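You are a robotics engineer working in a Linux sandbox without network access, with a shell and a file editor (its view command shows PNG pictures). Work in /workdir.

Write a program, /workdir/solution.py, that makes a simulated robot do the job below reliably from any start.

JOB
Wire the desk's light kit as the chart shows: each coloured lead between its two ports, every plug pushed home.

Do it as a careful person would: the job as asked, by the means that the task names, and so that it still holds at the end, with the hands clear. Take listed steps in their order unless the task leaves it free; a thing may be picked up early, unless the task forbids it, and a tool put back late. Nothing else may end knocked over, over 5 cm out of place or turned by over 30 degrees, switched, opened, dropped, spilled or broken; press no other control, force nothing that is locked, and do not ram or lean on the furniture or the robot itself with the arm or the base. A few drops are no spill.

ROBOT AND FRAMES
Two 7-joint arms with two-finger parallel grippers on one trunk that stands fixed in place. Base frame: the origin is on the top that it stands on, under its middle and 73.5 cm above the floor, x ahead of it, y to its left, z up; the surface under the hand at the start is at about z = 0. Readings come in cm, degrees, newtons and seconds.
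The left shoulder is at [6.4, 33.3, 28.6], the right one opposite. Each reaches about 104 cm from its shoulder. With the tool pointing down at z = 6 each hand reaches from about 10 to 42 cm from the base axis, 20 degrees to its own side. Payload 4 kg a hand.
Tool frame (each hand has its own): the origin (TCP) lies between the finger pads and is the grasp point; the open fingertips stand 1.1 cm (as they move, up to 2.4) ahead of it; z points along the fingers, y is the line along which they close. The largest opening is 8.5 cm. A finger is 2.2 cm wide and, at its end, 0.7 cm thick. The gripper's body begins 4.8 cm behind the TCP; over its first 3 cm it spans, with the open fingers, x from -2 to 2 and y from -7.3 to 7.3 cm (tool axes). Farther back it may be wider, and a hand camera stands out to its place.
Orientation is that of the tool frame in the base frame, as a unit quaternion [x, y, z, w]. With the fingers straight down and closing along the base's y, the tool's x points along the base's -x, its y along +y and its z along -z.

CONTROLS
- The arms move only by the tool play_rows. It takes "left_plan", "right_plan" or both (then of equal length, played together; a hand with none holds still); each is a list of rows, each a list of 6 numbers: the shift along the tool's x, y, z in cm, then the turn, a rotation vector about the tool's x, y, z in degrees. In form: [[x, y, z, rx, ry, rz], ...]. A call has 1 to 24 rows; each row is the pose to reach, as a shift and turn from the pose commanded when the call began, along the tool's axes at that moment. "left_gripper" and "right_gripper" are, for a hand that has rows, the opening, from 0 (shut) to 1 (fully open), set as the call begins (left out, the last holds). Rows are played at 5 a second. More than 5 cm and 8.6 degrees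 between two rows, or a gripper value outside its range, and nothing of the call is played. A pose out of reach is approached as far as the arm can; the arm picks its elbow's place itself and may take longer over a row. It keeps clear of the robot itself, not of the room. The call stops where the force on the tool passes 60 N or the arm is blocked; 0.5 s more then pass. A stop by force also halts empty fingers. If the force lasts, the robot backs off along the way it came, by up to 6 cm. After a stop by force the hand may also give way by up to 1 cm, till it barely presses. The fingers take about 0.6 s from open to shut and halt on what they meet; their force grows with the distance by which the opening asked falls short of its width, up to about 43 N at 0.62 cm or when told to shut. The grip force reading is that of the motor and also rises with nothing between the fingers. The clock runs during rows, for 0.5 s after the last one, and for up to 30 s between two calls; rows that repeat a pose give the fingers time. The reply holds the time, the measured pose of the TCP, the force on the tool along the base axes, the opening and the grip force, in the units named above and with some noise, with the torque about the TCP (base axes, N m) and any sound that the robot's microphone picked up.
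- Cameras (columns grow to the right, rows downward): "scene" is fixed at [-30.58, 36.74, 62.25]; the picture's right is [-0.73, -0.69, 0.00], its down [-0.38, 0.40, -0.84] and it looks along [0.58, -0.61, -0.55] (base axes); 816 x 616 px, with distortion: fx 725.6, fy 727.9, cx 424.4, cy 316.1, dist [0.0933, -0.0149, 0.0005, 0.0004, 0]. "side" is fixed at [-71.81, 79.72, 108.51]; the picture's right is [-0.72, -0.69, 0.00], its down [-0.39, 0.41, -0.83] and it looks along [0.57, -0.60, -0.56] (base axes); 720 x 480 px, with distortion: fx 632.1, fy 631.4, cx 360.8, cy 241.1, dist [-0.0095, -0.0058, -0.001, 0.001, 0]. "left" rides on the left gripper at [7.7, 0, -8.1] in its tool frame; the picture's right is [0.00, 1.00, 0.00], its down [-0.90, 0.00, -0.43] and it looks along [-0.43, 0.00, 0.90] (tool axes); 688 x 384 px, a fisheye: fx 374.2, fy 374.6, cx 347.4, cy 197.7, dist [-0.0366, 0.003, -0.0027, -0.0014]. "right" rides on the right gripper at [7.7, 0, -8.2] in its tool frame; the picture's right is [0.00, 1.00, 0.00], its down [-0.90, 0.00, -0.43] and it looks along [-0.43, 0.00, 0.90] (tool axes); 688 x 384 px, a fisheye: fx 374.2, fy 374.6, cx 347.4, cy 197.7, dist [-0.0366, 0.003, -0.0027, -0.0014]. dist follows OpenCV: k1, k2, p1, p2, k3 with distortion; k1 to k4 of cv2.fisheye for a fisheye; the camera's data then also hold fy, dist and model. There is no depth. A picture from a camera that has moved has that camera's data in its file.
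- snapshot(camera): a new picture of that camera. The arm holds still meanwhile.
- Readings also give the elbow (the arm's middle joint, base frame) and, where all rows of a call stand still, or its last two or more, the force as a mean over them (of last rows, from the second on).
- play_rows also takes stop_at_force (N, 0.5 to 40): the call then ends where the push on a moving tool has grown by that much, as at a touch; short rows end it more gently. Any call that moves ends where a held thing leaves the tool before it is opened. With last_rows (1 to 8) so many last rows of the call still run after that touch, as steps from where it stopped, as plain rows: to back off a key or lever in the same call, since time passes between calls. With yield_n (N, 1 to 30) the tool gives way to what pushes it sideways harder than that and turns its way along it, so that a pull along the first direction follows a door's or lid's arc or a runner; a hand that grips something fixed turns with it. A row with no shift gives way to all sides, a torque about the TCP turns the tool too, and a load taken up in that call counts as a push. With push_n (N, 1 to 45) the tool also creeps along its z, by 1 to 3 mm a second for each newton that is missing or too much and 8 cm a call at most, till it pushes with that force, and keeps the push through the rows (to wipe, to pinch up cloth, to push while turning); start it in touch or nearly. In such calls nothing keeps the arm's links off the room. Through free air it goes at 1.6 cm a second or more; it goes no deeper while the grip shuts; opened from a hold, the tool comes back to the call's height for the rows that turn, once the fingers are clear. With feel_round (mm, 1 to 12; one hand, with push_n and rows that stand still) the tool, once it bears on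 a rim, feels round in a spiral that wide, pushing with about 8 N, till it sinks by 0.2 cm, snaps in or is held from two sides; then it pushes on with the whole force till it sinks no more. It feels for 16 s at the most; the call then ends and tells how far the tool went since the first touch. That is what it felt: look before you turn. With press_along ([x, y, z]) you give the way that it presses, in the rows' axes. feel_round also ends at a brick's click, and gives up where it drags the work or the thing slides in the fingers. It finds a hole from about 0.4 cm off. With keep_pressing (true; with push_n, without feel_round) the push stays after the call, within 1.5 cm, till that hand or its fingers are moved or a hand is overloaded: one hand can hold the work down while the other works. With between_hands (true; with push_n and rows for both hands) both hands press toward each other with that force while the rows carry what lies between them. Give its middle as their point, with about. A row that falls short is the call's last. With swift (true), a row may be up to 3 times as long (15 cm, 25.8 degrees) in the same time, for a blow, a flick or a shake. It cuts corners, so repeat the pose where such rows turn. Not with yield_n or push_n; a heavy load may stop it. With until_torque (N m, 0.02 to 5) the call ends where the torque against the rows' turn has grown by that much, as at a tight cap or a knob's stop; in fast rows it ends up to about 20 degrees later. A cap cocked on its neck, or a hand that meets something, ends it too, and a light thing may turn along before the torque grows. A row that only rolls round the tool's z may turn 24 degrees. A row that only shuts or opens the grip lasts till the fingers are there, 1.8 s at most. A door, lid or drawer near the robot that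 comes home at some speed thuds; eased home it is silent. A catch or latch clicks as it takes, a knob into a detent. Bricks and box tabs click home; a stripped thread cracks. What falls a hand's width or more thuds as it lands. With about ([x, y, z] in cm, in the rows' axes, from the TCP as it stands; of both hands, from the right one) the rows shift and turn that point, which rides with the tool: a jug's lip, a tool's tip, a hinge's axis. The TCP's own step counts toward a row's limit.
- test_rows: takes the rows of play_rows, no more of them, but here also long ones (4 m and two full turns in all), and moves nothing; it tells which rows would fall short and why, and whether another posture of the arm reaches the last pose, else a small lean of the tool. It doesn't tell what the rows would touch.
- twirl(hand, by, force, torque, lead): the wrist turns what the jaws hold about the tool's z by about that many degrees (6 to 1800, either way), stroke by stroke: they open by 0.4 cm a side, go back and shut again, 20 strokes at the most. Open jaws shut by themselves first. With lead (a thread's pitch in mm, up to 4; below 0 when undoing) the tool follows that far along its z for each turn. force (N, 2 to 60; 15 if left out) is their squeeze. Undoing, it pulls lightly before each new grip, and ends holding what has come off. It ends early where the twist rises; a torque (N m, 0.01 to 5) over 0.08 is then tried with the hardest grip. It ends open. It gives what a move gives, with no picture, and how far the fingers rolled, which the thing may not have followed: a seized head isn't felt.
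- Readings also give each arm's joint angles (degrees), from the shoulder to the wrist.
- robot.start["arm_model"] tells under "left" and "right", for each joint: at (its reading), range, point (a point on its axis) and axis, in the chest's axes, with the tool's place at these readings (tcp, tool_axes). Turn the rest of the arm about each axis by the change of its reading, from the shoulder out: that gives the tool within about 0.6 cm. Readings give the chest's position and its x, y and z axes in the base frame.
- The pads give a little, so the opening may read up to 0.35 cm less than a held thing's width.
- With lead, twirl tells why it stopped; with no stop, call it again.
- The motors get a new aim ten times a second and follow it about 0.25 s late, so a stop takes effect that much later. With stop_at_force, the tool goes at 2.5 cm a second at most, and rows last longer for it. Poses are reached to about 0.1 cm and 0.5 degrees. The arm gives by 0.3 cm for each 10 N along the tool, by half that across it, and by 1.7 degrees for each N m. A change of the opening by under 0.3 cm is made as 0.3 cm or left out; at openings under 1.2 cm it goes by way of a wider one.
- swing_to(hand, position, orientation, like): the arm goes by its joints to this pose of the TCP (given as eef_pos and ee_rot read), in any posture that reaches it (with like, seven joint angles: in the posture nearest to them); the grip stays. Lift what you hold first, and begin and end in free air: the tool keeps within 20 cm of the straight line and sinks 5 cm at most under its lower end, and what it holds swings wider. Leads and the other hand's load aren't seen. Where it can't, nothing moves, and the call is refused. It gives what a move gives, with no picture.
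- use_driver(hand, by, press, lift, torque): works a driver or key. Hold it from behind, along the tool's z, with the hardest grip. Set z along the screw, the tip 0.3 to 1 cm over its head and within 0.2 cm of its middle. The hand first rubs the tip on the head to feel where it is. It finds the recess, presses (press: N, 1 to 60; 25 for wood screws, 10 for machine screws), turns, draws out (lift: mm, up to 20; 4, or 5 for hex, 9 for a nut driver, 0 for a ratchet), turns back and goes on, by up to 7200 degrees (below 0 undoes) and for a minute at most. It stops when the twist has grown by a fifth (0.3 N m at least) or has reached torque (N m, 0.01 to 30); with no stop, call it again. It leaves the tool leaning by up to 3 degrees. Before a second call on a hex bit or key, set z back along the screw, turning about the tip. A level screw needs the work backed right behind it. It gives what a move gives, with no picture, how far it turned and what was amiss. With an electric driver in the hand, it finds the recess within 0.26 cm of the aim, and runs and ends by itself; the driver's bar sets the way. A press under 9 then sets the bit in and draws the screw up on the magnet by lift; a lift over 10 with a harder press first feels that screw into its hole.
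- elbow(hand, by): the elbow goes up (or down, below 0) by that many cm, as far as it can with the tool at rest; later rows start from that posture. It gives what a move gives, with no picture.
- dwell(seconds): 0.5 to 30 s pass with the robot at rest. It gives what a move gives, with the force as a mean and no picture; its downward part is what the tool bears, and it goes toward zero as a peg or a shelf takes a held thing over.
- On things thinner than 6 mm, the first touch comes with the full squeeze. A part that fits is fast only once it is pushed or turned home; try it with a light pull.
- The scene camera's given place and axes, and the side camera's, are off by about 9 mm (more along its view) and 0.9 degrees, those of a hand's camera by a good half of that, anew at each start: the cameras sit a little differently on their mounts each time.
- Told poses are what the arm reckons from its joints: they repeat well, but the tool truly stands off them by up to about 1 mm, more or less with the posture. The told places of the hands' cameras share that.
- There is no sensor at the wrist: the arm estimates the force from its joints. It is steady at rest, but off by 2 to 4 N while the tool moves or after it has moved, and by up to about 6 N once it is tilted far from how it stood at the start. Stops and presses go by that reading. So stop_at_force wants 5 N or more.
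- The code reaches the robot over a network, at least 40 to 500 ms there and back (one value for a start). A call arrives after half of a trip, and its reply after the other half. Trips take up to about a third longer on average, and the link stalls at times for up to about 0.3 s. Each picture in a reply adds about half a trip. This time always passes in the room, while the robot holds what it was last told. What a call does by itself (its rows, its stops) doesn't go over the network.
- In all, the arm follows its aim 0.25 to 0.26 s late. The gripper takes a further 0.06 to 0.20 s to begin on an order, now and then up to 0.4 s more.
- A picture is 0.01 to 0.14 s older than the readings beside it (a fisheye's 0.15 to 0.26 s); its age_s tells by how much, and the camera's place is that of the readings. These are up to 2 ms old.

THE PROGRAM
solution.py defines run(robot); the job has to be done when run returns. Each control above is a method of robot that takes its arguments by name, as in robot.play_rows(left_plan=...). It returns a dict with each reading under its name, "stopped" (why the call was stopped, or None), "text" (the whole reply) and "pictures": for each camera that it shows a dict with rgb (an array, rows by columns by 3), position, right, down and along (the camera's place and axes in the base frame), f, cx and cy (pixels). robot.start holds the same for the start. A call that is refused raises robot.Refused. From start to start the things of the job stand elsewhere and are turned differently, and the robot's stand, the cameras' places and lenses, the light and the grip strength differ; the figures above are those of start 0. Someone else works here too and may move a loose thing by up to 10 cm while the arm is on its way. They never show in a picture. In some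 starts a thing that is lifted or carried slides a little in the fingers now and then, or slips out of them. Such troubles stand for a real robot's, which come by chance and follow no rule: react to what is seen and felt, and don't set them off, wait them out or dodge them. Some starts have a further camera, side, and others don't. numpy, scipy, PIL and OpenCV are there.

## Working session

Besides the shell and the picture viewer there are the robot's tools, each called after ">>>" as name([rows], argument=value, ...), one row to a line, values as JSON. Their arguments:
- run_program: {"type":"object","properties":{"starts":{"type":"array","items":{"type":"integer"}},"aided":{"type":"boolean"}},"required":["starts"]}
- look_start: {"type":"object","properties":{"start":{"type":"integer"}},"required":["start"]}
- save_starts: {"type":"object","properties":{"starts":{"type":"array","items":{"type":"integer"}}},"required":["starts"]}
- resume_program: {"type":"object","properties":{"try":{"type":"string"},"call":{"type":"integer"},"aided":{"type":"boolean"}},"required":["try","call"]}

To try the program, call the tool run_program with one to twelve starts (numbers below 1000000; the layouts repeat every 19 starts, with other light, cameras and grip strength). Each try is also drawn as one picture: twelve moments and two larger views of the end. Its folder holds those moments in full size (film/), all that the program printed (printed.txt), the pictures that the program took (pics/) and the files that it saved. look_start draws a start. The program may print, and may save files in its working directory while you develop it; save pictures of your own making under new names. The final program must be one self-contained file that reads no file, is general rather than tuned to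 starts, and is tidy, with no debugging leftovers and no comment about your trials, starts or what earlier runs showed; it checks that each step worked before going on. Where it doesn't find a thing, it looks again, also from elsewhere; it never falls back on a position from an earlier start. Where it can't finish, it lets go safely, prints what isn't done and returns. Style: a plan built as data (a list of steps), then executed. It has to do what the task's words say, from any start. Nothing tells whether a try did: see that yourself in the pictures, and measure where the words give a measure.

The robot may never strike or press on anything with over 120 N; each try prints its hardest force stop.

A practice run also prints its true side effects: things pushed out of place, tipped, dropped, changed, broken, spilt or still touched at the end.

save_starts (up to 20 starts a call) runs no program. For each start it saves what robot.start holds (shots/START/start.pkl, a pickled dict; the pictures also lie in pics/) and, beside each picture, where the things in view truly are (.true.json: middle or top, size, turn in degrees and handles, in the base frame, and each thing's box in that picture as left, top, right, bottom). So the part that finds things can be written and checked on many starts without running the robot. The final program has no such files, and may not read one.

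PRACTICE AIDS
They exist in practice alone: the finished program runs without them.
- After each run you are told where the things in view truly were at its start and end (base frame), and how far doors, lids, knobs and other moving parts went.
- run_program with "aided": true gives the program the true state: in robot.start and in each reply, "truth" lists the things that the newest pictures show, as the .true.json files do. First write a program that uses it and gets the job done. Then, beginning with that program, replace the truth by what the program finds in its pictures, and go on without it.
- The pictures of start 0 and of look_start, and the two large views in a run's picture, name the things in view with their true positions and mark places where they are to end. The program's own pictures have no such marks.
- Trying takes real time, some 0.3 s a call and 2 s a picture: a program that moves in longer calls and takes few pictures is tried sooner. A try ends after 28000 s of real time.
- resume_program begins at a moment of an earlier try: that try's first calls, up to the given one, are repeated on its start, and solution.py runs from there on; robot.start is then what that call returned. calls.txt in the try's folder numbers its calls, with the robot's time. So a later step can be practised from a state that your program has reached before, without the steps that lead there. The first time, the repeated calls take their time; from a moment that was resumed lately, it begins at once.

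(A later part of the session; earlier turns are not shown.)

>>> run_program(starts=[437,438,440,442,446,448,450,451,452,453,454,455])

```text
start 437: the program ran to its end; ended at 614 s after 297 calls; force stops 0; side effects: none; picture: runs/029_start437/film.png
truly, at the start (base frame, cm): black lead middle [15.4, -0.6, 0.3]; black plug middle [17.2, 11.8, 0.6], turned -13.0 degrees; black plug middle [19.2, -12.5, 0.6], turned -158.0 degrees; red lead middle [21.1, 1.2, 0.3]; red plug middle [23.9, 13.4, 0.7], turned -17.0 degrees; red plug middle [23.9, -11.0, 0.7], turned -163.0 degrees; yellow lead middle [18.2, -31.8, 0.3]; yellow plug middle [19.9, -19.5, 0.7], turned -12.0 degrees; yellow plug middle [22.0, -43.8, 0.7], turned -158.0 degrees; blue lead middle [26.5, -16.4, 0.3]; blue plug middle [29.9, -4.3, 0.7], turned -20.0 degrees; blue plug middle [28.6, -28.7, 0.7], turned -166.0 degrees; white bulb middle [33.5, -56.3, 4.7], turned -90.0 degrees; amber bulb middle [41.5, -56.3, 4.7], turned -90.0 degrees; amber bulb middle [25.5, -56.3, 4.7], turned -90.0 degrees; bulb holder middle [29.5, -56.3, 1.3], turned -90.0 degrees
truly, at the end (base frame, cm): black lead middle [23.9, 6.6, 3.0]; black plug middle [31.0, 11.0, 3.7], turned -90.0 degrees; black plug middle [31.0, 2.2, 3.7], turned -90.0 degrees; red lead middle [23.9, -7.6, 2.8]; red plug middle [31.0, -3.8, 3.6], turned -90.0 degrees; red plug middle [31.0, -11.5, 3.7], turned -90.0 degrees; yellow lead middle [24.1, -21.5, 3.0]; yellow plug middle [31.0, -16.0, 3.7], turned -90.0 degrees; yellow plug middle [31.0, -27.0, 3.7], turned -90.0 degrees; blue lead middle [24.3, -26.7, 2.8]; blue plug middle [31.0, -20.5, 3.7], turned -90.0 degrees; blue plug middle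 [31.0, -33.1, 3.7], turned -90.0 degrees; amber bulb middle [25.5, -56.3, 4.7], turned -90.0 degrees; white bulb middle [33.5, -56.3, 4.7], turned -90.0 degrees; white bulb middle [17.5, -56.3, 4.7], turned -90.0 degrees; amber bulb middle [41.5, -56.3, 4.7], turned -90.0 degrees
All four leads are wired as the chart shows, with every plug home.

start 438: the program ran to its end; ended at 735 s after 316 calls; force stops 0; side effects: none; picture: runs/029_start438/film.png
truly, at the start (base frame, cm): black lead middle [13.1, -7.1, 0.3]; black plug middle [14.0, 5.4, 0.6], turned -9.0 degrees; black plug middle [17.6, -18.7, 0.6], turned -154.0 degrees; red lead middle [15.7, 3.5, 0.3]; red plug middle [19.4, 15.6, 0.7], turned -22.0 degrees; red plug middle [17.2, -8.6, 0.7], turned -168.0 degrees; yellow lead middle [27.4, -17.5, 0.3]; yellow plug middle [30.0, -5.3, 0.7], turned -16.0 degrees; yellow plug middle [30.3, -29.7, 0.7], turned -162.0 degrees; blue lead middle [25.9, -26.1, 0.4]; blue plug middle [28.1, -13.7, 0.7], turned -13.0 degrees; blue plug middle [29.0, -38.2, 0.7], turned -161.0 degrees; amber bulb middle [41.5, -51.3, 4.7], turned -90.0 degrees; white bulb middle [33.5, -51.3, 4.7], turned -90.0 degrees; amber bulb middle [25.5, -51.3, 4.7], turned -90.0 degrees; bulb holder middle [29.5, -51.3, 1.3], turned -90.0 degrees
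truly, at the end (base frame, cm): black lead middle [23.9, 11.5, 2.8]; black plug middle [31.0, 16.0, 3.7], turned -90.0 degrees; black plug middle [31.0, 7.2, 3.7], turned -90.0 degrees; red lead middle [24.1, -3.3, 3.0]; red plug middle [31.0, 1.2, 3.7], turned -90.0 degrees; red plug middle [31.0, -6.5, 3.7], turned -90.0 degrees; yellow lead middle [24.1, -16.5, 2.8]; yellow plug middle [31.0, -11.0, 3.7], turned -90.0 degrees; yellow plug middle [31.0, -22.0, 3.7], turned -90.0 degrees; blue lead middle [24.3, -21.8, 3.1]; blue plug middle [31.0, -15.5, 3.7], turned -90.0 degrees; blue plug middle [31.0, -28.1, 3.7], turned -90.0 degrees; amber bulb middle [25.5, -51.3, 4.7], turned -90.0 degrees; white bulb middle [33.5, -51.3, 4.7], turned -90.0 degrees; white bulb middle [17.5, -51.3, 4.7], turned -90.0 degrees; amber bulb middle [41.5, -51.3, 4.7], turned -90.0 degrees
All four leads are wired as the chart shows, with every plug home.

start 440: the program ran to its end; ended at 545 s after 259 calls; force stops 0; side effects: none; picture: runs/029_start440/film.png
truly, at the start (base frame, cm): black lead middle [13.3, -5.2, 0.3]; black plug middle [14.6, 7.2, 0.6], turned -10.0 degrees; black plug middle [17.5, -16.9, 0.6], turned -156.0 degrees; red lead middle [18.7, 8.3, 0.3]; red plug middle [20.1, 20.7, 0.7], turned -11.0 degrees; red plug middle [22.6, -3.5, 0.7], turned -157.0 degrees; yellow lead middle [11.8, -18.1, 0.4]; yellow plug middle [15.9, -6.3, 0.7], turned -24.0 degrees; yellow plug middle [13.3, -30.5, 0.7], turned -169.0 degrees; blue lead middle [26.1, -25.0, 0.3]; blue plug middle [30.1, -13.2, 0.7], turned -23.0 degrees; blue plug middle [27.6, -37.4, 0.7], turned -169.0 degrees; amber bulb middle [41.5, -51.3, 4.7],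 turned -90.0 degrees; white bulb middle [33.5, -51.3, 4.7], turned -90.0 degrees; amber bulb middle [25.5, -51.3, 4.7], turned -90.0 degrees; end cap middle [42.5, -57.8, 1.4], turned -90.0 degrees
truly, at the end (base frame, cm): black lead middle [23.9, 11.6, 3.0]; black plug middle [31.0, 16.0, 3.7], turned -90.0 degrees; black plug middle [31.0, 7.2, 3.7], turned -90.0 degrees; red lead middle [23.9, -2.6, 3.0]; red plug middle [31.0, 1.2, 3.7], turned -90.0 degrees; red plug middle [31.0, -6.5, 3.7], turned -90.0 degrees; yellow lead middle [24.1, -16.2, 3.2]; yellow plug middle [31.0, -11.0, 3.7], turned -90.0 degrees; yellow plug middle [31.0, -22.0, 3.8], turned -90.0 degrees; blue lead middle [24.4, -21.9, 2.9]; blue plug middle [31.0, -15.5, 3.7], turned -90.0 degrees; blue plug middle [31.0, -28.1, 3.7], turned -90.0 degrees; amber bulb middle [25.5, -51.3, 4.7], turned -90.0 degrees; white bulb middle [33.5, -51.3, 4.7], turned -90.0 degrees; white bulb middle [17.5, -51.3, 4.7], turned -90.0 degrees; amber bulb middle [41.5, -51.3, 4.7], turned -90.0 degrees
All four leads are wired as the chart shows, with every plug home.

start 442: the program ran to its end; ended at 547 s after 272 calls; force stops 0; side effects: none; picture: runs/029_start442/film.png
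truly, at the start (base frame, cm): black lead middle [27.0, 7.1, 0.3]; black plug middle [30.1, 19.1, 0.6], turned -19.0 degrees; black plug middle [29.4, -5.2, 0.6], turned -164.0 degrees; red lead middle [12.8, -0.8, 0.3]; red plug middle [20.2, 9.3, 0.7], turned -41.0 degrees; red plug middle [10.4, -13.0, 0.7], turned 174.0 degrees; yellow lead middle [21.3, -19.4, 0.5]; yellow plug middle [19.2, -7.2, 0.7], turned 4.0 degrees; yellow plug middle [29.1, -29.1, 0.7], turned -135.0 degrees; blue lead middle [19.6, -22.7, 0.3]; blue plug middle [26.9, -12.6, 0.7], turned -38.0 degrees; blue plug middle [17.2, -35.0, 0.7], turned 175.0 degrees; white bulb middle [33.5, -51.3, 4.7], turned -90.0 degrees; amber bulb middle [41.5, -51.3, 4.7], turned -90.0 degrees; amber bulb middle [25.5, -51.3, 4.7], turned -90.0 degrees; castor socket middle [33.0, 25.0, 2.0], turned -90.0 degrees
truly, at the end (base frame, cm): black lead middle [23.9, 11.6, 3.0]; black plug middle [31.0, 16.0, 3.7], turned -90.0 degrees; black plug middle [31.0, 7.2, 3.7], turned -90.0 degrees; red lead middle [23.9, -2.6, 2.9]; red plug middle [31.0, 1.2, 3.6], turned -90.0 degrees; red plug middle [31.0, -6.5, 3.7], turned -90.0 degrees; yellow lead middle [24.1, -16.5, 3.1]; yellow plug middle [31.0, -11.0, 3.7], turned -90.0 degrees; yellow plug middle [31.0, -22.0, 3.7], turned -90.0 degrees; blue lead middle [24.4, -21.8, 2.9]; blue plug middle [31.0, -15.5, 3.7], turned -90.0 degrees; blue plug middle [31.0, -28.1, 3.7], turned -90.0 degrees; amber bulb middle [25.5, -51.3, 4.7], turned -90.0 degrees; white bulb middle [33.5, -51.3, 4.7], turned -90.0 degrees; white bulb middle [17.5, -51.3, 4.7], turned -90.0 degrees; amber bulb middle [41.5, -51.3, 4.7], turned -90.0 degrees
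All four leads are wired as the chart shows, with every plug home.

start 446: the program ran to its end; ended at 578 s after 278 calls; force stops 0; side effects: none; picture: runs/029_start446/film.png
truly, at the start (base frame, cm): black lead middle [26.5, 5.6, 0.3]; black plug middle [28.5, 17.9, 0.6], turned -14.0 degrees; black plug middle [30.0, -6.4, 0.6], turned -159.0 degrees; red lead middle [12.4, -1.4, 0.3]; red plug middle [13.6, 11.0, 0.7], turned -10.0 degrees; red plug middle [16.5, -13.2, 0.7], turned -157.0 degrees; yellow lead middle [12.5, -16.1, 0.4]; yellow plug middle [14.8, -3.9, 0.7], turned -16.0 degrees; yellow plug middle [15.9, -28.1, 0.7], turned -160.0 degrees; blue lead middle [26.0, -25.0, 0.3]; blue plug middle [29.4, -13.0, 0.7], turned -20.0 degrees; blue plug middle [28.1, -37.3, 0.7], turned -166.0 degrees; amber bulb middle [41.5, -51.3, 4.7], turned -90.0 degrees; white bulb middle [33.5, -51.3, 4.7], turned -90.0 degrees; end cap middle [42.5, -57.8, 1.4], turned -90.0 degrees; amber bulb middle [25.5, -51.3, 4.7], turned -90.0 degrees
truly, at the end (base frame, cm): black lead middle [23.9, 11.6, 3.0]; black plug middle [31.0, 16.0, 3.7], turned -90.0 degrees; black plug middle [31.0, 7.2, 3.7], turned -90.0 degrees; red lead middle [23.9, -2.6, 2.9]; red plug middle [31.0, 1.2, 3.7], turned -90.0 degrees; red plug middle [31.0, -6.5, 3.7], turned -90.0 degrees; yellow lead middle [24.1, -16.5, 3.1]; yellow plug middle [31.0, -11.0, 3.7], turned -90.0 degrees; yellow plug middle [31.0, -22.0, 3.7], turned -90.0 degrees; blue lead middle [24.4, -21.8, 2.9]; blue plug middle [31.0, -15.5, 3.7], turned -90.0 degrees; blue plug middle [31.0, -28.1, 3.7], turned -90.0 degrees; amber bulb middle [25.5, -51.3, 4.7], turned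 -90.0 degrees; white bulb middle [33.5, -51.3, 4.7], turned -90.0 degrees; white bulb middle [17.5, -51.3, 4.7], turned -90.0 degrees; amber bulb middle [41.5, -51.3, 4.7], turned -90.0 degrees
All four leads are wired as the chart shows, with every plug home.

start 448: the program ran to its end; ended at 650 s after 282 calls; force stops 0; side effects: none; picture: runs/029_start448/film.png
truly, at the start (base frame, cm): black lead middle [26.9, -3.0, 0.3]; black plug middle [30.6, 8.9, 0.6], turned -21.0 degrees; black plug middle [28.8, -15.3, 0.6], turned -167.0 degrees; red lead middle [17.5, -3.7, 0.3]; red plug middle [19.8, 8.6, 0.7], turned -15.0 degrees; red plug middle [20.7, -15.8, 0.7], turned -161.0 degrees; yellow lead middle [17.2, -35.7, 0.3]; yellow plug middle [21.8, -24.2, 0.7], turned -24.0 degrees; yellow plug middle [17.9, -48.1, 0.7], turned -171.0 degrees; blue lead middle [18.1, -29.3, 0.5]; blue plug middle [13.9, -17.5, 0.7], turned 14.0 degrees; blue plug middle [26.9, -38.3, 0.7], turned -133.0 degrees; amber bulb middle [41.5, -61.3, 4.7], turned -90.0 degrees; white bulb middle [33.5, -61.3, 4.7], turned -90.0 degrees; end cap middle [42.5, -67.8, 1.4], turned -90.0 degrees; amber bulb middle [25.5, -61.3, 4.7], turned -90.0 degrees
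truly, at the end (base frame, cm): black lead middle [23.9, 1.6, 2.8]; black plug middle [31.0, 6.0, 3.7], turned -90.0 degrees; black plug middle [31.0, -2.8, 3.6], turned -90.0 degrees; red lead middle [23.9, -12.6, 2.9]; red plug middle [31.0, -8.8, 3.6], turned -90.0 degrees; red plug middle [31.0, -16.5, 3.7], turned -90.0 degrees; yellow lead middle [24.1, -26.5, 3.1]; yellow plug middle [31.0, -21.0, 3.7], turned -90.0 degrees; yellow plug middle [31.0, -32.0, 3.7], turned -90.0 degrees; blue lead middle [24.4, -31.9, 2.9]; blue plug middle [31.0, -25.5, 3.7], turned -90.0 degrees; blue plug middle [31.0, -38.1, 3.7], turned -90.0 degrees; amber bulb middle [25.5, -61.3, 4.7], turned -90.0 degrees; white bulb middle [33.5, -61.3, 4.7], turned -90.0 degrees; white bulb middle [17.5, -61.3, 4.7], turned -90.0 degrees; amber bulb middle [41.5, -61.3, 4.7], turned -90.0 degrees
All four leads are wired as the chart shows, with every plug home.

start 450: the program ran to its end; ended at 508 s after 252 calls; force stops 0; side effects: none; picture: runs/029_start450/film.png
truly, at the start (base frame, cm): black lead middle [15.0, -2.2, 1.0]; black plug middle [17.3, 10.0, 0.6], turned -15.0 degrees; black plug middle [18.0, -14.3, 0.6], turned -161.0 degrees; red lead middle [18.3, 5.2, 0.3]; red plug middle [20.4, 17.7, 0.7], turned -15.0 degrees; red plug middle [21.2, -6.7, 0.7], turned -161.0 degrees; yellow lead middle [14.8, -17.8, 0.3]; yellow plug middle [14.9, -5.3, 0.7], turned -5.0 degrees; yellow plug middle [20.1, -29.2, 0.7], turned -151.0 degrees; blue lead middle [25.4, -22.5, 0.3]; blue plug middle [30.1, -10.9, 0.7], turned -27.0 degrees; blue plug middle [26.2, -35.0, 0.7], turned -172.0 degrees; amber bulb middle [41.5, -51.3, 4.7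], turned -90.0 degrees; white bulb middle [33.5, -51.3, 4.7], turned -90.0 degrees; end cap middle [42.5, -57.8, 1.4], turned -90.0 degrees; amber bulb middle [25.5, -51.3, 4.7], turned -90.0 degrees
truly, at the end (base frame, cm): black lead middle [23.9, 11.7, 3.7]; black plug middle [31.0, 16.0, 3.7], turned -90.0 degrees; black plug middle [31.0, 7.2, 3.7], turned -90.0 degrees; red lead middle [24.0, -3.4, 2.8]; red plug middle [31.0, 1.2, 3.7], turned -90.0 degrees; red plug middle [31.0, -6.5, 3.6], turned -90.0 degrees; yellow lead middle [24.1, -16.5, 2.9]; yellow plug middle [31.0, -11.0, 3.6], turned -90.0 degrees; yellow plug middle [31.0, -22.0, 3.7], turned -90.0 degrees; blue lead middle [24.4, -21.8, 2.9]; blue plug middle [31.0, -15.5, 3.7], turned -90.0 degrees; blue plug middle [31.0, -28.1, 3.7], turned -90.0 degrees; amber bulb middle [25.5, -51.3, 4.7], turned -90.0 degrees; white bulb middle [33.5, -51.3, 4.7], turned -90.0 degrees; white bulb middle [17.5, -51.3, 4.7], turned -90.0 degrees; amber bulb middle [41.5, -51.3, 4.7], turned -90.0 degrees
All four leads are wired as the chart shows, with every plug home.

start 451: the program ran to its end; ended at 543 s after 259 calls; force stops 0; side effects: none; picture: runs/029_start451/film.png
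truly, at the start (base frame, cm): black lead middle [26.9, 1.7, 0.3]; black plug middle [29.7, 13.8, 0.6], turned -17.0 degrees; black plug middle [29.6, -10.5, 0.6], turned -163.0 degrees; red lead middle [10.8, -6.0, 0.3]; red plug middle [16.2, 5.3, 0.7], turned -30.0 degrees; red plug middle [10.8, -18.5, 0.7], turned -176.0 degrees; yellow lead middle [13.5, -20.5, 0.3]; yellow plug middle [15.4, -8.2, 0.7], turned -13.0 degrees; yellow plug middle [17.1, -32.5, 0.7], turned -159.0 degrees; blue lead middle [25.0, -29.0, 0.3]; blue plug middle [29.5, -17.3, 0.7], turned -26.0 degrees; blue plug middle [25.9, -41.4, 0.7], turned -171.0 degrees; amber bulb middle [41.5, -56.3, 4.7], turned -90.0 degrees; white bulb middle [33.5, -56.3, 4.7], turned -90.0 degrees; amber bulb middle [25.5, -56.3, 4.7], turned -90.0 degrees; bulb holder middle [29.5, -56.3, 1.3], turned -90.0 degrees
truly, at the end (base frame, cm): black lead middle [23.9, 6.6, 3.0]; black plug middle [31.0, 11.0, 3.7], turned -90.0 degrees; black plug middle [31.0, 2.2, 3.7], turned -90.0 degrees; red lead middle [23.9, -7.6, 3.0]; red plug middle [31.0, -3.8, 3.7], turned -90.0 degrees; red plug middle [31.0, -11.5, 3.7], turned -90.0 degrees; yellow lead middle [24.1, -21.2, 3.0]; yellow plug middle [31.0, -16.0, 3.7], turned -90.0 degrees; yellow plug middle [31.0, -27.0, 3.7], turned -90.0 degrees; blue lead middle [24.4, -26.9, 2.8]; blue plug middle [31.0, -20.5, 3.7], turned -90.0 degrees; blue plug middle [31.0, -33.1, 3.7], turned -90.0 degrees; amber bulb middle [25.5, -56.3, 4.7], turned -90.0 degrees; white bulb middle [33.5, -56.3, 4.7], turned -90.0 degrees; white bulb middle [17.5, -56.3, 4.7], turned -90.0 degrees; amber bulb middle [41.5, -56.3, 4.7], turned -90.0 degrees
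All four leads are wired as the chart shows, with every plug home.

start 452: the program ran to its end; ended at 680 s after 312 calls; force stops 0; side effects: none; picture: runs/029_start452/film.png
truly, at the start (base frame, cm): black lead middle [21.9, -3.8, 0.3]; black plug middle [25.0, 8.3, 0.6], turned -19.0 degrees; black plug middle [24.3, -16.0, 0.6], turned -164.0 degrees; red lead middle [8.2, -7.5, 0.3]; red plug middle [7.9, 5.0, 0.7], turned -3.0 degrees; red plug middle [13.9, -18.7, 0.7], turned -149.0 degrees; yellow lead middle [16.1, -35.8, 0.3]; yellow plug middle [18.9, -23.6, 0.7], turned -17.0 degrees; yellow plug middle [18.9, -48.0, 0.7], turned -163.0 degrees; blue lead middle [22.5, -36.9, 0.3]; blue plug middle [24.8, -24.6, 0.7], turned -15.0 degrees; blue plug middle [25.7, -49.0, 0.7], turned -161.0 degrees; amber bulb middle [36.5, -61.3, 4.7], turned -90.0 degrees; white bulb middle [28.5, -61.3, 4.7], turned -90.0 degrees; end cap middle [37.5, -67.8, 1.4], turned -90.0 degrees; amber bulb middle [20.5, -61.3, 4.7], turned -90.0 degrees
truly, at the end (base frame, cm): black lead middle [18.9, 1.6, 3.0]; black plug middle [26.0, 6.0, 3.7], turned -90.0 degrees; black plug middle [26.0, -2.8, 3.7], turned -90.0 degrees; red lead middle [18.9, -12.9, 2.8]; red plug middle [26.0, -8.8, 3.7], turned -90.0 degrees; red plug middle [26.0, -16.5, 3.7], turned -90.0 degrees; yellow lead middle [19.1, -26.5, 3.0]; yellow plug middle [26.0, -21.0, 3.7], turned -89.0 degrees; yellow plug middle [26.0, -32.0, 3.7], turned -90.0 degrees; blue lead middle [19.4, -31.9, 2.8]; blue plug middle [26.0, -25.5, 3.7], turned -90.0 degrees; blue plug middle [26.0, -38.1, 3.7], turned -90.0 degrees; white bulb middle [28.5, -61.3, 4.7], turned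 -90.0 degrees; amber bulb middle [20.5, -61.3, 4.7], turned -90.0 degrees; amber bulb middle [36.5, -61.3, 4.7], turned -90.0 degrees; white bulb middle [12.5, -61.3, 4.7], turned -90.0 degrees
All four leads are wired as the chart shows, with every plug home.

start 453: the program ran to its end; ended at 640 s after 264 calls; force stops 0; side effects: none; picture: runs/029_start453/film.png
truly, at the start (base frame, cm): black lead middle [14.4, 2.3, 0.3]; black plug middle [15.3, 14.7, 0.6], turned -9.0 degrees; black plug middle [18.9, -9.4, 0.6], turned -156.0 degrees; red lead middle [10.7, -3.3, 0.5]; red plug middle [18.2, 6.6, 0.7], turned -43.0 degrees; red plug middle [8.4, -15.5, 0.7], turned 173.0 degrees; yellow lead middle [13.2, -22.4, 0.3]; yellow plug middle [12.9, -9.9, 0.7], turned -3.0 degrees; yellow plug middle [18.7, -33.6, 0.7], turned -149.0 degrees; blue lead middle [24.7, -25.3, 0.3]; blue plug middle [25.5, -12.8, 0.7], turned -8.0 degrees; blue plug middle [29.4, -36.9, 0.7], turned -154.0 degrees; amber bulb middle [41.5, -51.3, 4.7], turned -90.0 degrees; white bulb middle [33.5, -51.3, 4.7], turned -90.0 degrees; amber bulb middle [25.5, -51.3, 4.7], turned -90.0 degrees; end cap middle [42.5, -57.8, 1.4], turned -90.0 degrees
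truly, at the end (base frame, cm): black lead middle [23.9, 11.6, 3.0]; black plug middle [31.0, 16.0, 3.7], turned -90.0 degrees; black plug middle [31.0, 7.2, 3.7], turned -90.0 degrees; red lead middle [23.9, -2.6, 3.2]; red plug middle [31.0, 1.2, 3.7], turned -90.0 degrees; red plug middle [31.0, -6.5, 3.7], turned -90.0 degrees; yellow lead middle [24.1, -16.5, 3.0]; yellow plug middle [31.0, -11.0, 3.7], turned -90.0 degrees; yellow plug middle [31.0, -22.0, 3.7], turned -90.0 degrees; blue lead middle [24.4, -21.8, 2.8]; blue plug middle [31.0, -15.5, 3.7], turned -90.0 degrees; blue plug middle [31.0, -28.1, 3.7], turned -90.0 degrees; amber bulb middle [25.5, -51.3, 4.7], turned -90.0 degrees; white bulb middle [33.5, -51.3, 4.7], turned -90.0 degrees; white bulb middle [17.5, -51.3, 4.7], turned -90.0 degrees; amber bulb middle [41.5, -51.3, 4.7], turned -90.0 degrees
All four leads are wired as the chart shows, with every plug home.

start 454: the program ran to its end; ended at 693 s after 313 calls; force stops 0; side effects: none; picture: runs/029_start454/film.png
truly, at the start (base frame, cm): black lead middle [26.3, 5.9, 0.3]; black plug middle [29.4, 18.0, 0.6], turned -16.0 degrees; black plug middle [29.0, -6.1, 0.6], turned -158.0 degrees; red lead middle [23.6, 10.8, 0.5]; red plug middle [22.0, 23.1, 0.7], turned 3.0 degrees; red plug middle [30.6, 0.4, 0.7], turned -142.0 degrees; yellow lead middle [13.1, -16.3, 0.3]; yellow plug middle [17.3, -4.5, 0.7], turned -24.0 degrees; yellow plug middle [14.4, -28.7, 0.7], turned -170.0 degrees; blue lead middle [23.4, -26.8, 0.3]; blue plug middle [26.4, -14.7, 0.7], turned -18.0 degrees; blue plug middle [25.9, -39.1, 0.7], turned -164.0 degrees; amber bulb middle [41.5, -51.3, 4.7], turned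 -90.0 degrees; white bulb middle [33.5, -51.3, 4.7], turned -90.0 degrees; end cap middle [42.5, -57.8, 1.4], turned -90.0 degrees; amber bulb middle [25.5, -51.3, 4.7], turned -90.0 degrees
truly, at the end (base frame, cm): black lead middle [23.9, 11.7, 2.9]; black plug middle [31.0, 16.0, 3.7], turned -90.0 degrees; black plug middle [31.0, 7.2, 3.7], turned -90.0 degrees; red lead middle [24.0, -2.7, 4.0]; red plug middle [31.0, 1.2, 3.7], turned 25.0 degrees; red plug middle [31.0, -6.5, 3.7], turned -164.0 degrees; yellow lead middle [24.1, -16.4, 3.0]; yellow plug middle [31.0, -11.0, 3.7], turned -90.0 degrees; yellow plug middle [31.0, -22.0, 3.6], turned -90.0 degrees; blue lead middle [24.4, -21.8, 2.8]; blue plug middle [31.0, -15.5, 3.7], turned -90.0 degrees; blue plug middle [31.0, -28.1, 3.7], turned -90.0 degrees; amber bulb middle [25.5, -51.3, 4.7], turned -90.0 degrees; white bulb middle [33.5, -51.3, 4.7], turned -90.0 degrees; white bulb middle [17.5, -51.3, 4.7], turned -90.0 degrees; amber bulb middle [41.5, -51.3, 4.7], turned -90.0 degrees
All four leads are wired as the chart shows, with every plug home.

start 455: the program ran to its end; ended at 930 s after 416 calls; force stops 0; side effects: none; picture: runs/029_start455/film.png
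truly, at the start (base frame, cm): black lead middle [26.5, -3.4, 0.3]; black plug middle [28.5, 8.9, 0.6], turned -14.0 degrees; black plug middle [30.1, -15.4, 0.6], turned -159.0 degrees; red lead middle [15.7, -3.6, 0.3]; red plug middle [21.4, 7.5, 0.7], turned -32.0 degrees; red plug middle [15.3, -16.1, 0.7], turned -177.0 degrees; yellow lead middle [17.3, -32.0, 0.3]; yellow plug middle [22.2, -20.5, 0.7], turned -28.0 degrees; yellow plug middle [17.8, -44.5, 0.7], turned -173.0 degrees; blue lead middle [24.6, -35.1, 0.3]; blue plug middle [28.5, -23.2, 0.7], turned -23.0 degrees; blue plug middle [26.1, -47.5, 0.7], turned -169.0 degrees; amber bulb middle [41.5, -61.3, 4.7], turned -90.0 degrees; white bulb middle [33.5, -61.3, 4.7], turned -90.0 degrees; amber bulb middle [25.5, -61.3, 4.7], turned -90.0 degrees; bulb holder middle [29.5, -61.3, 1.3], turned -90.0 degrees
truly, at the end (base frame, cm): black lead middle [23.9, 1.6, 3.0]; black plug middle [31.0, 6.0, 3.7], turned -90.0 degrees; black plug middle [31.0, -2.8, 3.7], turned -90.0 degrees; red lead middle [23.9, -12.6, 3.0]; red plug middle [31.0, -8.8, 3.7], turned -90.0 degrees; red plug middle [31.0, -16.5, 3.7], turned -90.0 degrees; yellow lead middle [24.1, -26.1, 3.1]; yellow plug middle [31.0, -21.0, 3.7], turned -90.0 degrees; yellow plug middle [31.0, -32.0, 3.7], turned -90.0 degrees; blue lead middle [24.4, -31.9, 2.9]; blue plug middle [31.0, -25.5, 3.7], turned -90.0 degrees; blue plug middle [31.0, -38.1, 3.7], turned -90.0 degrees; amber bulb middle [25.5, -61.3, 4.7], turned -90.0 degrees; white bulb middle [33.5, -61.3, 4.7], turned -90.0 degrees; white bulb middle [17.5, -61.3, 4.7], turned -90.0 degrees; amber bulb middle [41.5, -61.3, 4.7], turned -90.0 degrees
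bring: the lead is caught, or the arm can't go on
bring: the lead is caught, or the arm can't go on
bring: the lead is caught, or the arm can't go on
bring: the lead is caught, or the arm can't go on
bring: the lead is caught, or the arm can't go on
All four leads are wired as the chart shows, with every plug home.
```

```bash
cd /workdir; cmp solution.py old/solution_final_029.py && echo same; ls runs/029_start455 runs/029_start454; cat runs/029_start455/printed.txt; echo ----; cat runs/029_start454/printed.txt
```

```text
same
runs/029_start454:
calls.txt
film
film.png
pics
printed.txt
solution.py

runs/029_start455:
calls.txt
film
film.png
pics
printed.txt
solution.py
bring: the lead is caught, or the arm can't go on
bring: the lead is caught, or the arm can't go on
bring: the lead is caught, or the arm can't go on
bring: the lead is caught, or the arm can't go on
bring: the lead is caught, or the arm can't go on
All four leads are wired as the chart shows, with every plug home.
----
All four leads are wired as the chart shows, with every plug home.
```

View /workdir/runs/029_start455/film.png

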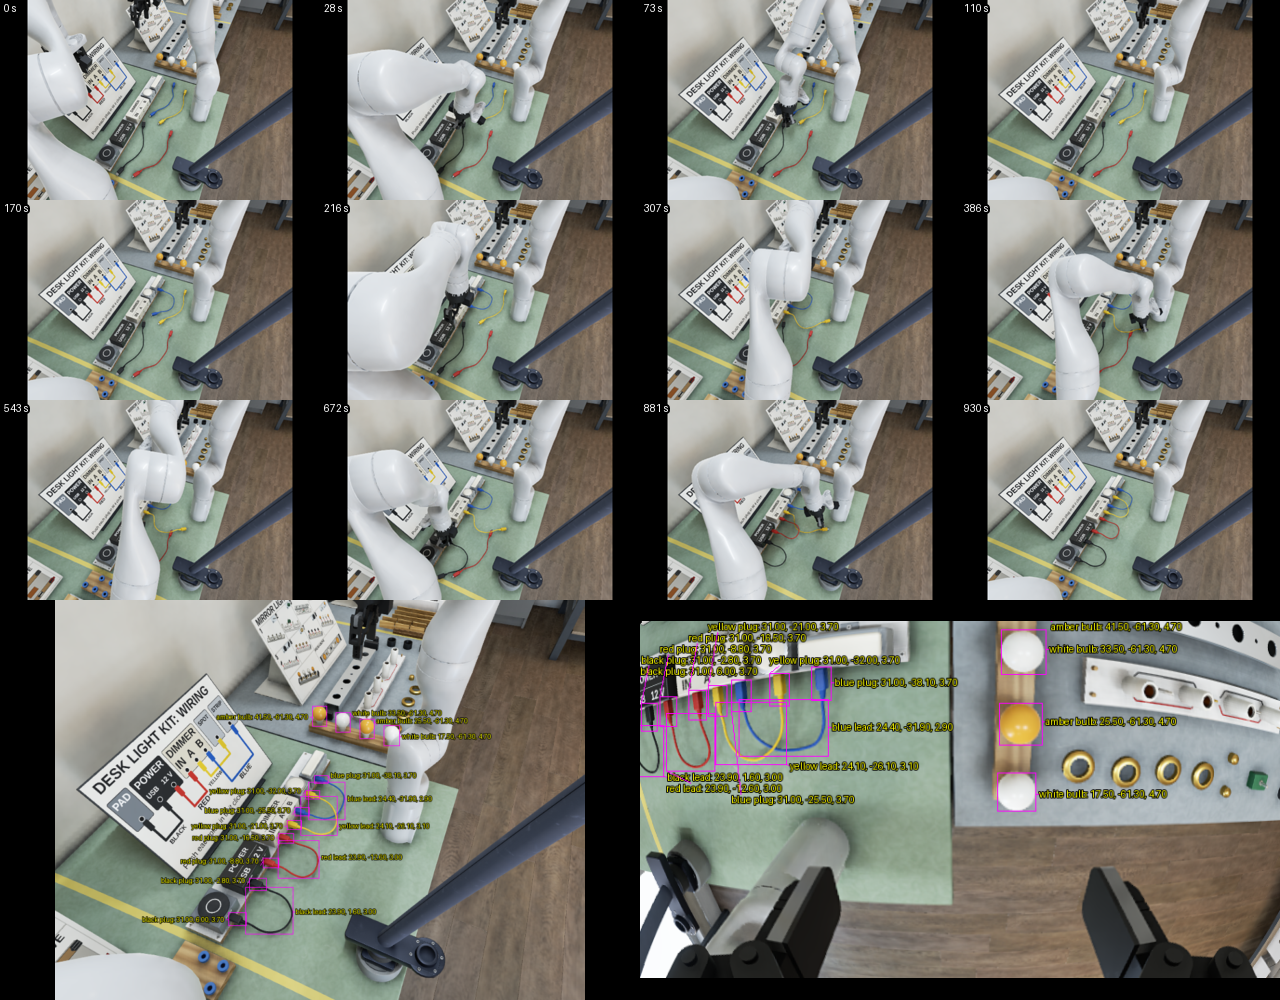

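View /workdir/runs/029_start454/film.png

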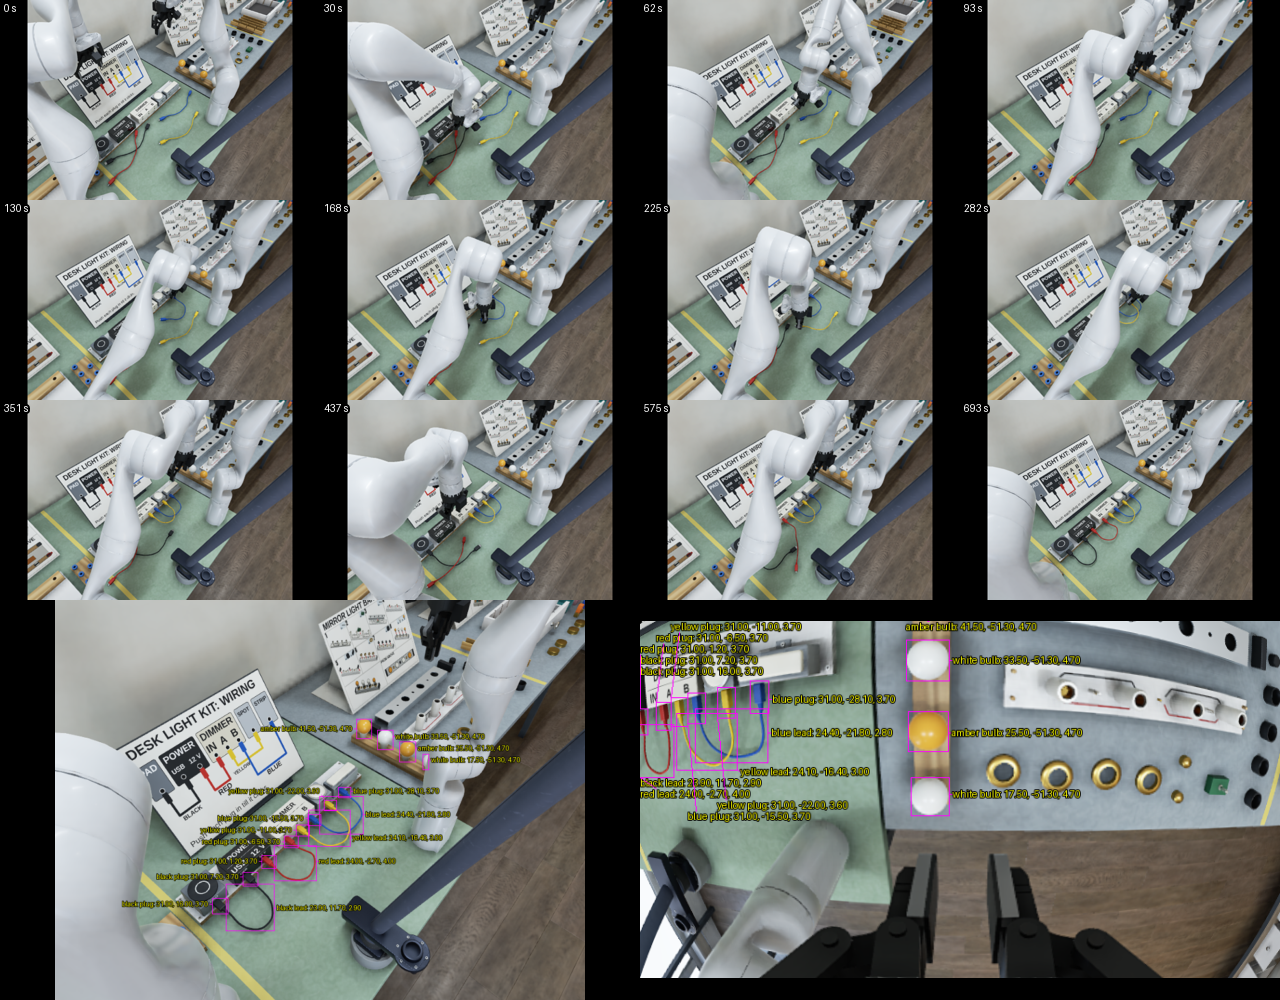

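```bash
cd /workdir; wc -l runs/029_start455/calls.txt; head -5 runs/029_start455/calls.txt | cut -c1-400; grep -n -i -E "stop|short|block|refus" runs/029_start455/calls.txt | cut -c1-300 | head -60; grep -n "lead is caught" -B30 -A8 solution.py
```

```text
416 runs/029_start455/calls.txt
1 10.4 s swing_to
2 13.3 s swing_to
3 13.4 s test_rows
4 15.3 s play_rows
5 15.5 s snapshot
1494-            carry.plug, carry.grasp = plug, carried(carry.grasp, (old.centre, old.axes), (plug.centre, plug.axes))
1495-        else:
1496-            p, R = carry.grasp
1497-            offset = cord_offset(view, hand.board, old.colour, carry.cord_point, R[:, 1])
1498-            require(offset is not None, "the cord is not where it was")
1499-            carry.grasp = p + offset * R[:, 1], R
1500-
1501-    def pinch(self):
1502-        """Lowers the fingers round the plug or cord and shuts them."""
1503-        hand, carry = self.hand, self.carry
1504-        p, R = carry.grasp
1505-        hand.move((p - 6 * R[:, 2], R))
1506-        arrived = hand.move((p, R), step=0.4, stop_at_force=7)
1507-        require(np.linalg.norm(hand.pose[0] - p) < (0.4 if arrived else 0.25), "the fingers came down on something")
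1508-        hand.grip(0)
1509-        self.held = Plug(carry.plug.colour, (carry.plug.centre - hand.pose[0]) @ R * [1, 0, 1], R.T @ carry.plug.axes)
1510-        require(self.has_hold(), "the fingers did not close on what they were meant to")
1511-
1512-    def has_hold(self):
1513-        """Whether the opening is that of the plug or cord that should be in the fingers."""
1514-        if self.carry.cord_point is not None:
1515-            return 0.12 < self.hand.width < 0.8
1516-        return abs(self.hand.width - 2 * half_body(self.held.colour)[1]) < 0.22
1517-
1518-    def bring(self):
1519-        """Lifts what is held and takes it over its goal, giving up if the cord is caught on something."""
1520-        arrived = self.hand.move(*self.carry.path(self.hand.board)[2:-2], step=0.5, stop_at_force=12)
1521-        require(self.has_hold(), "it slipped out of the fingers")
1522-        if not arrived:
1523-            self.barred.append(self.carry)
1524:            raise Setback("the lead is caught, or the arm can't go on")
1525-
1526-    def set_down(self):
1527-        """Lays the lead on the desk; the next survey shows how it came to lie."""
1528-        self.hand.move(self.carry.goal, step=0.4, stop_at_force=7)
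1529-        self.hand.grip(max(self.carry.opening, self.carry.release))
1530-        self.held = None
1531-
1532-    def line_up(self, pitch):
```

```bash
cd /workdir; ls runs/029_start455/film runs/029_start455/pics | head -120
```

```text
runs/029_start455/film:
00_0s.png
01_28s.png
02_73s.png
03_110s.png
04_170s.png
05_216s.png
06_307s.png
07_386s.png
08_543s.png
09_672s.png
10_881s.png
11_930s.png

runs/029_start455/pics:
000_left.json
000_left.png
000_right.json
000_right.png
000_scene.json
000_scene.png
000_side.json
000_side.png
006_left.json
006_left.png
011_left.json
011_left.png
013_left.json
013_left.png
015_left.json
015_left.png
018_left.json
018_left.png
021_left.json
021_left.png
023_left.json
023_left.png
036_right.json
036_right.png
038_right.json
038_right.png
041_right.json
041_right.png
043_right.json
043_right.png
046_right.json
046_right.png
048_right.json
048_right.png
054_left.json
054_left.png
057_left.json
057_left.png
063_right.json
063_right.png
071_right.json
071_right.png
090_right.json
090_right.png
092_right.json
092_right.png
101_left.json
101_left.png
107_left.json
107_left.png
120_left.json
120_left.png
123_left.json
123_left.png
128_left.json
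128_left.png
135_left.json
135_left.png
148_left.json
148_left.png
150_left.json
150_left.png
155_left.json
155_left.png
170_left.json
170_left.png
173_left.json
173_left.png
178_left.json
178_left.png
192_left.json
192_left.png
194_left.json
194_left.png
199_left.json
199_left.png
213_left.json
213_left.png
215_left.json
215_left.png
220_left.json
220_left.png
234_left.json
234_left.png
236_left.json
236_left.png
241_left.json
241_left.png
255_left.json
255_left.png
257_left.json
257_left.png
262_left.json
262_left.png
276_left.json
276_left.png
278_left.json
278_left.png
282_left.json
282_left.png
296_left.json
296_left.png
298_left.json
298_left.png
303_left.json
```

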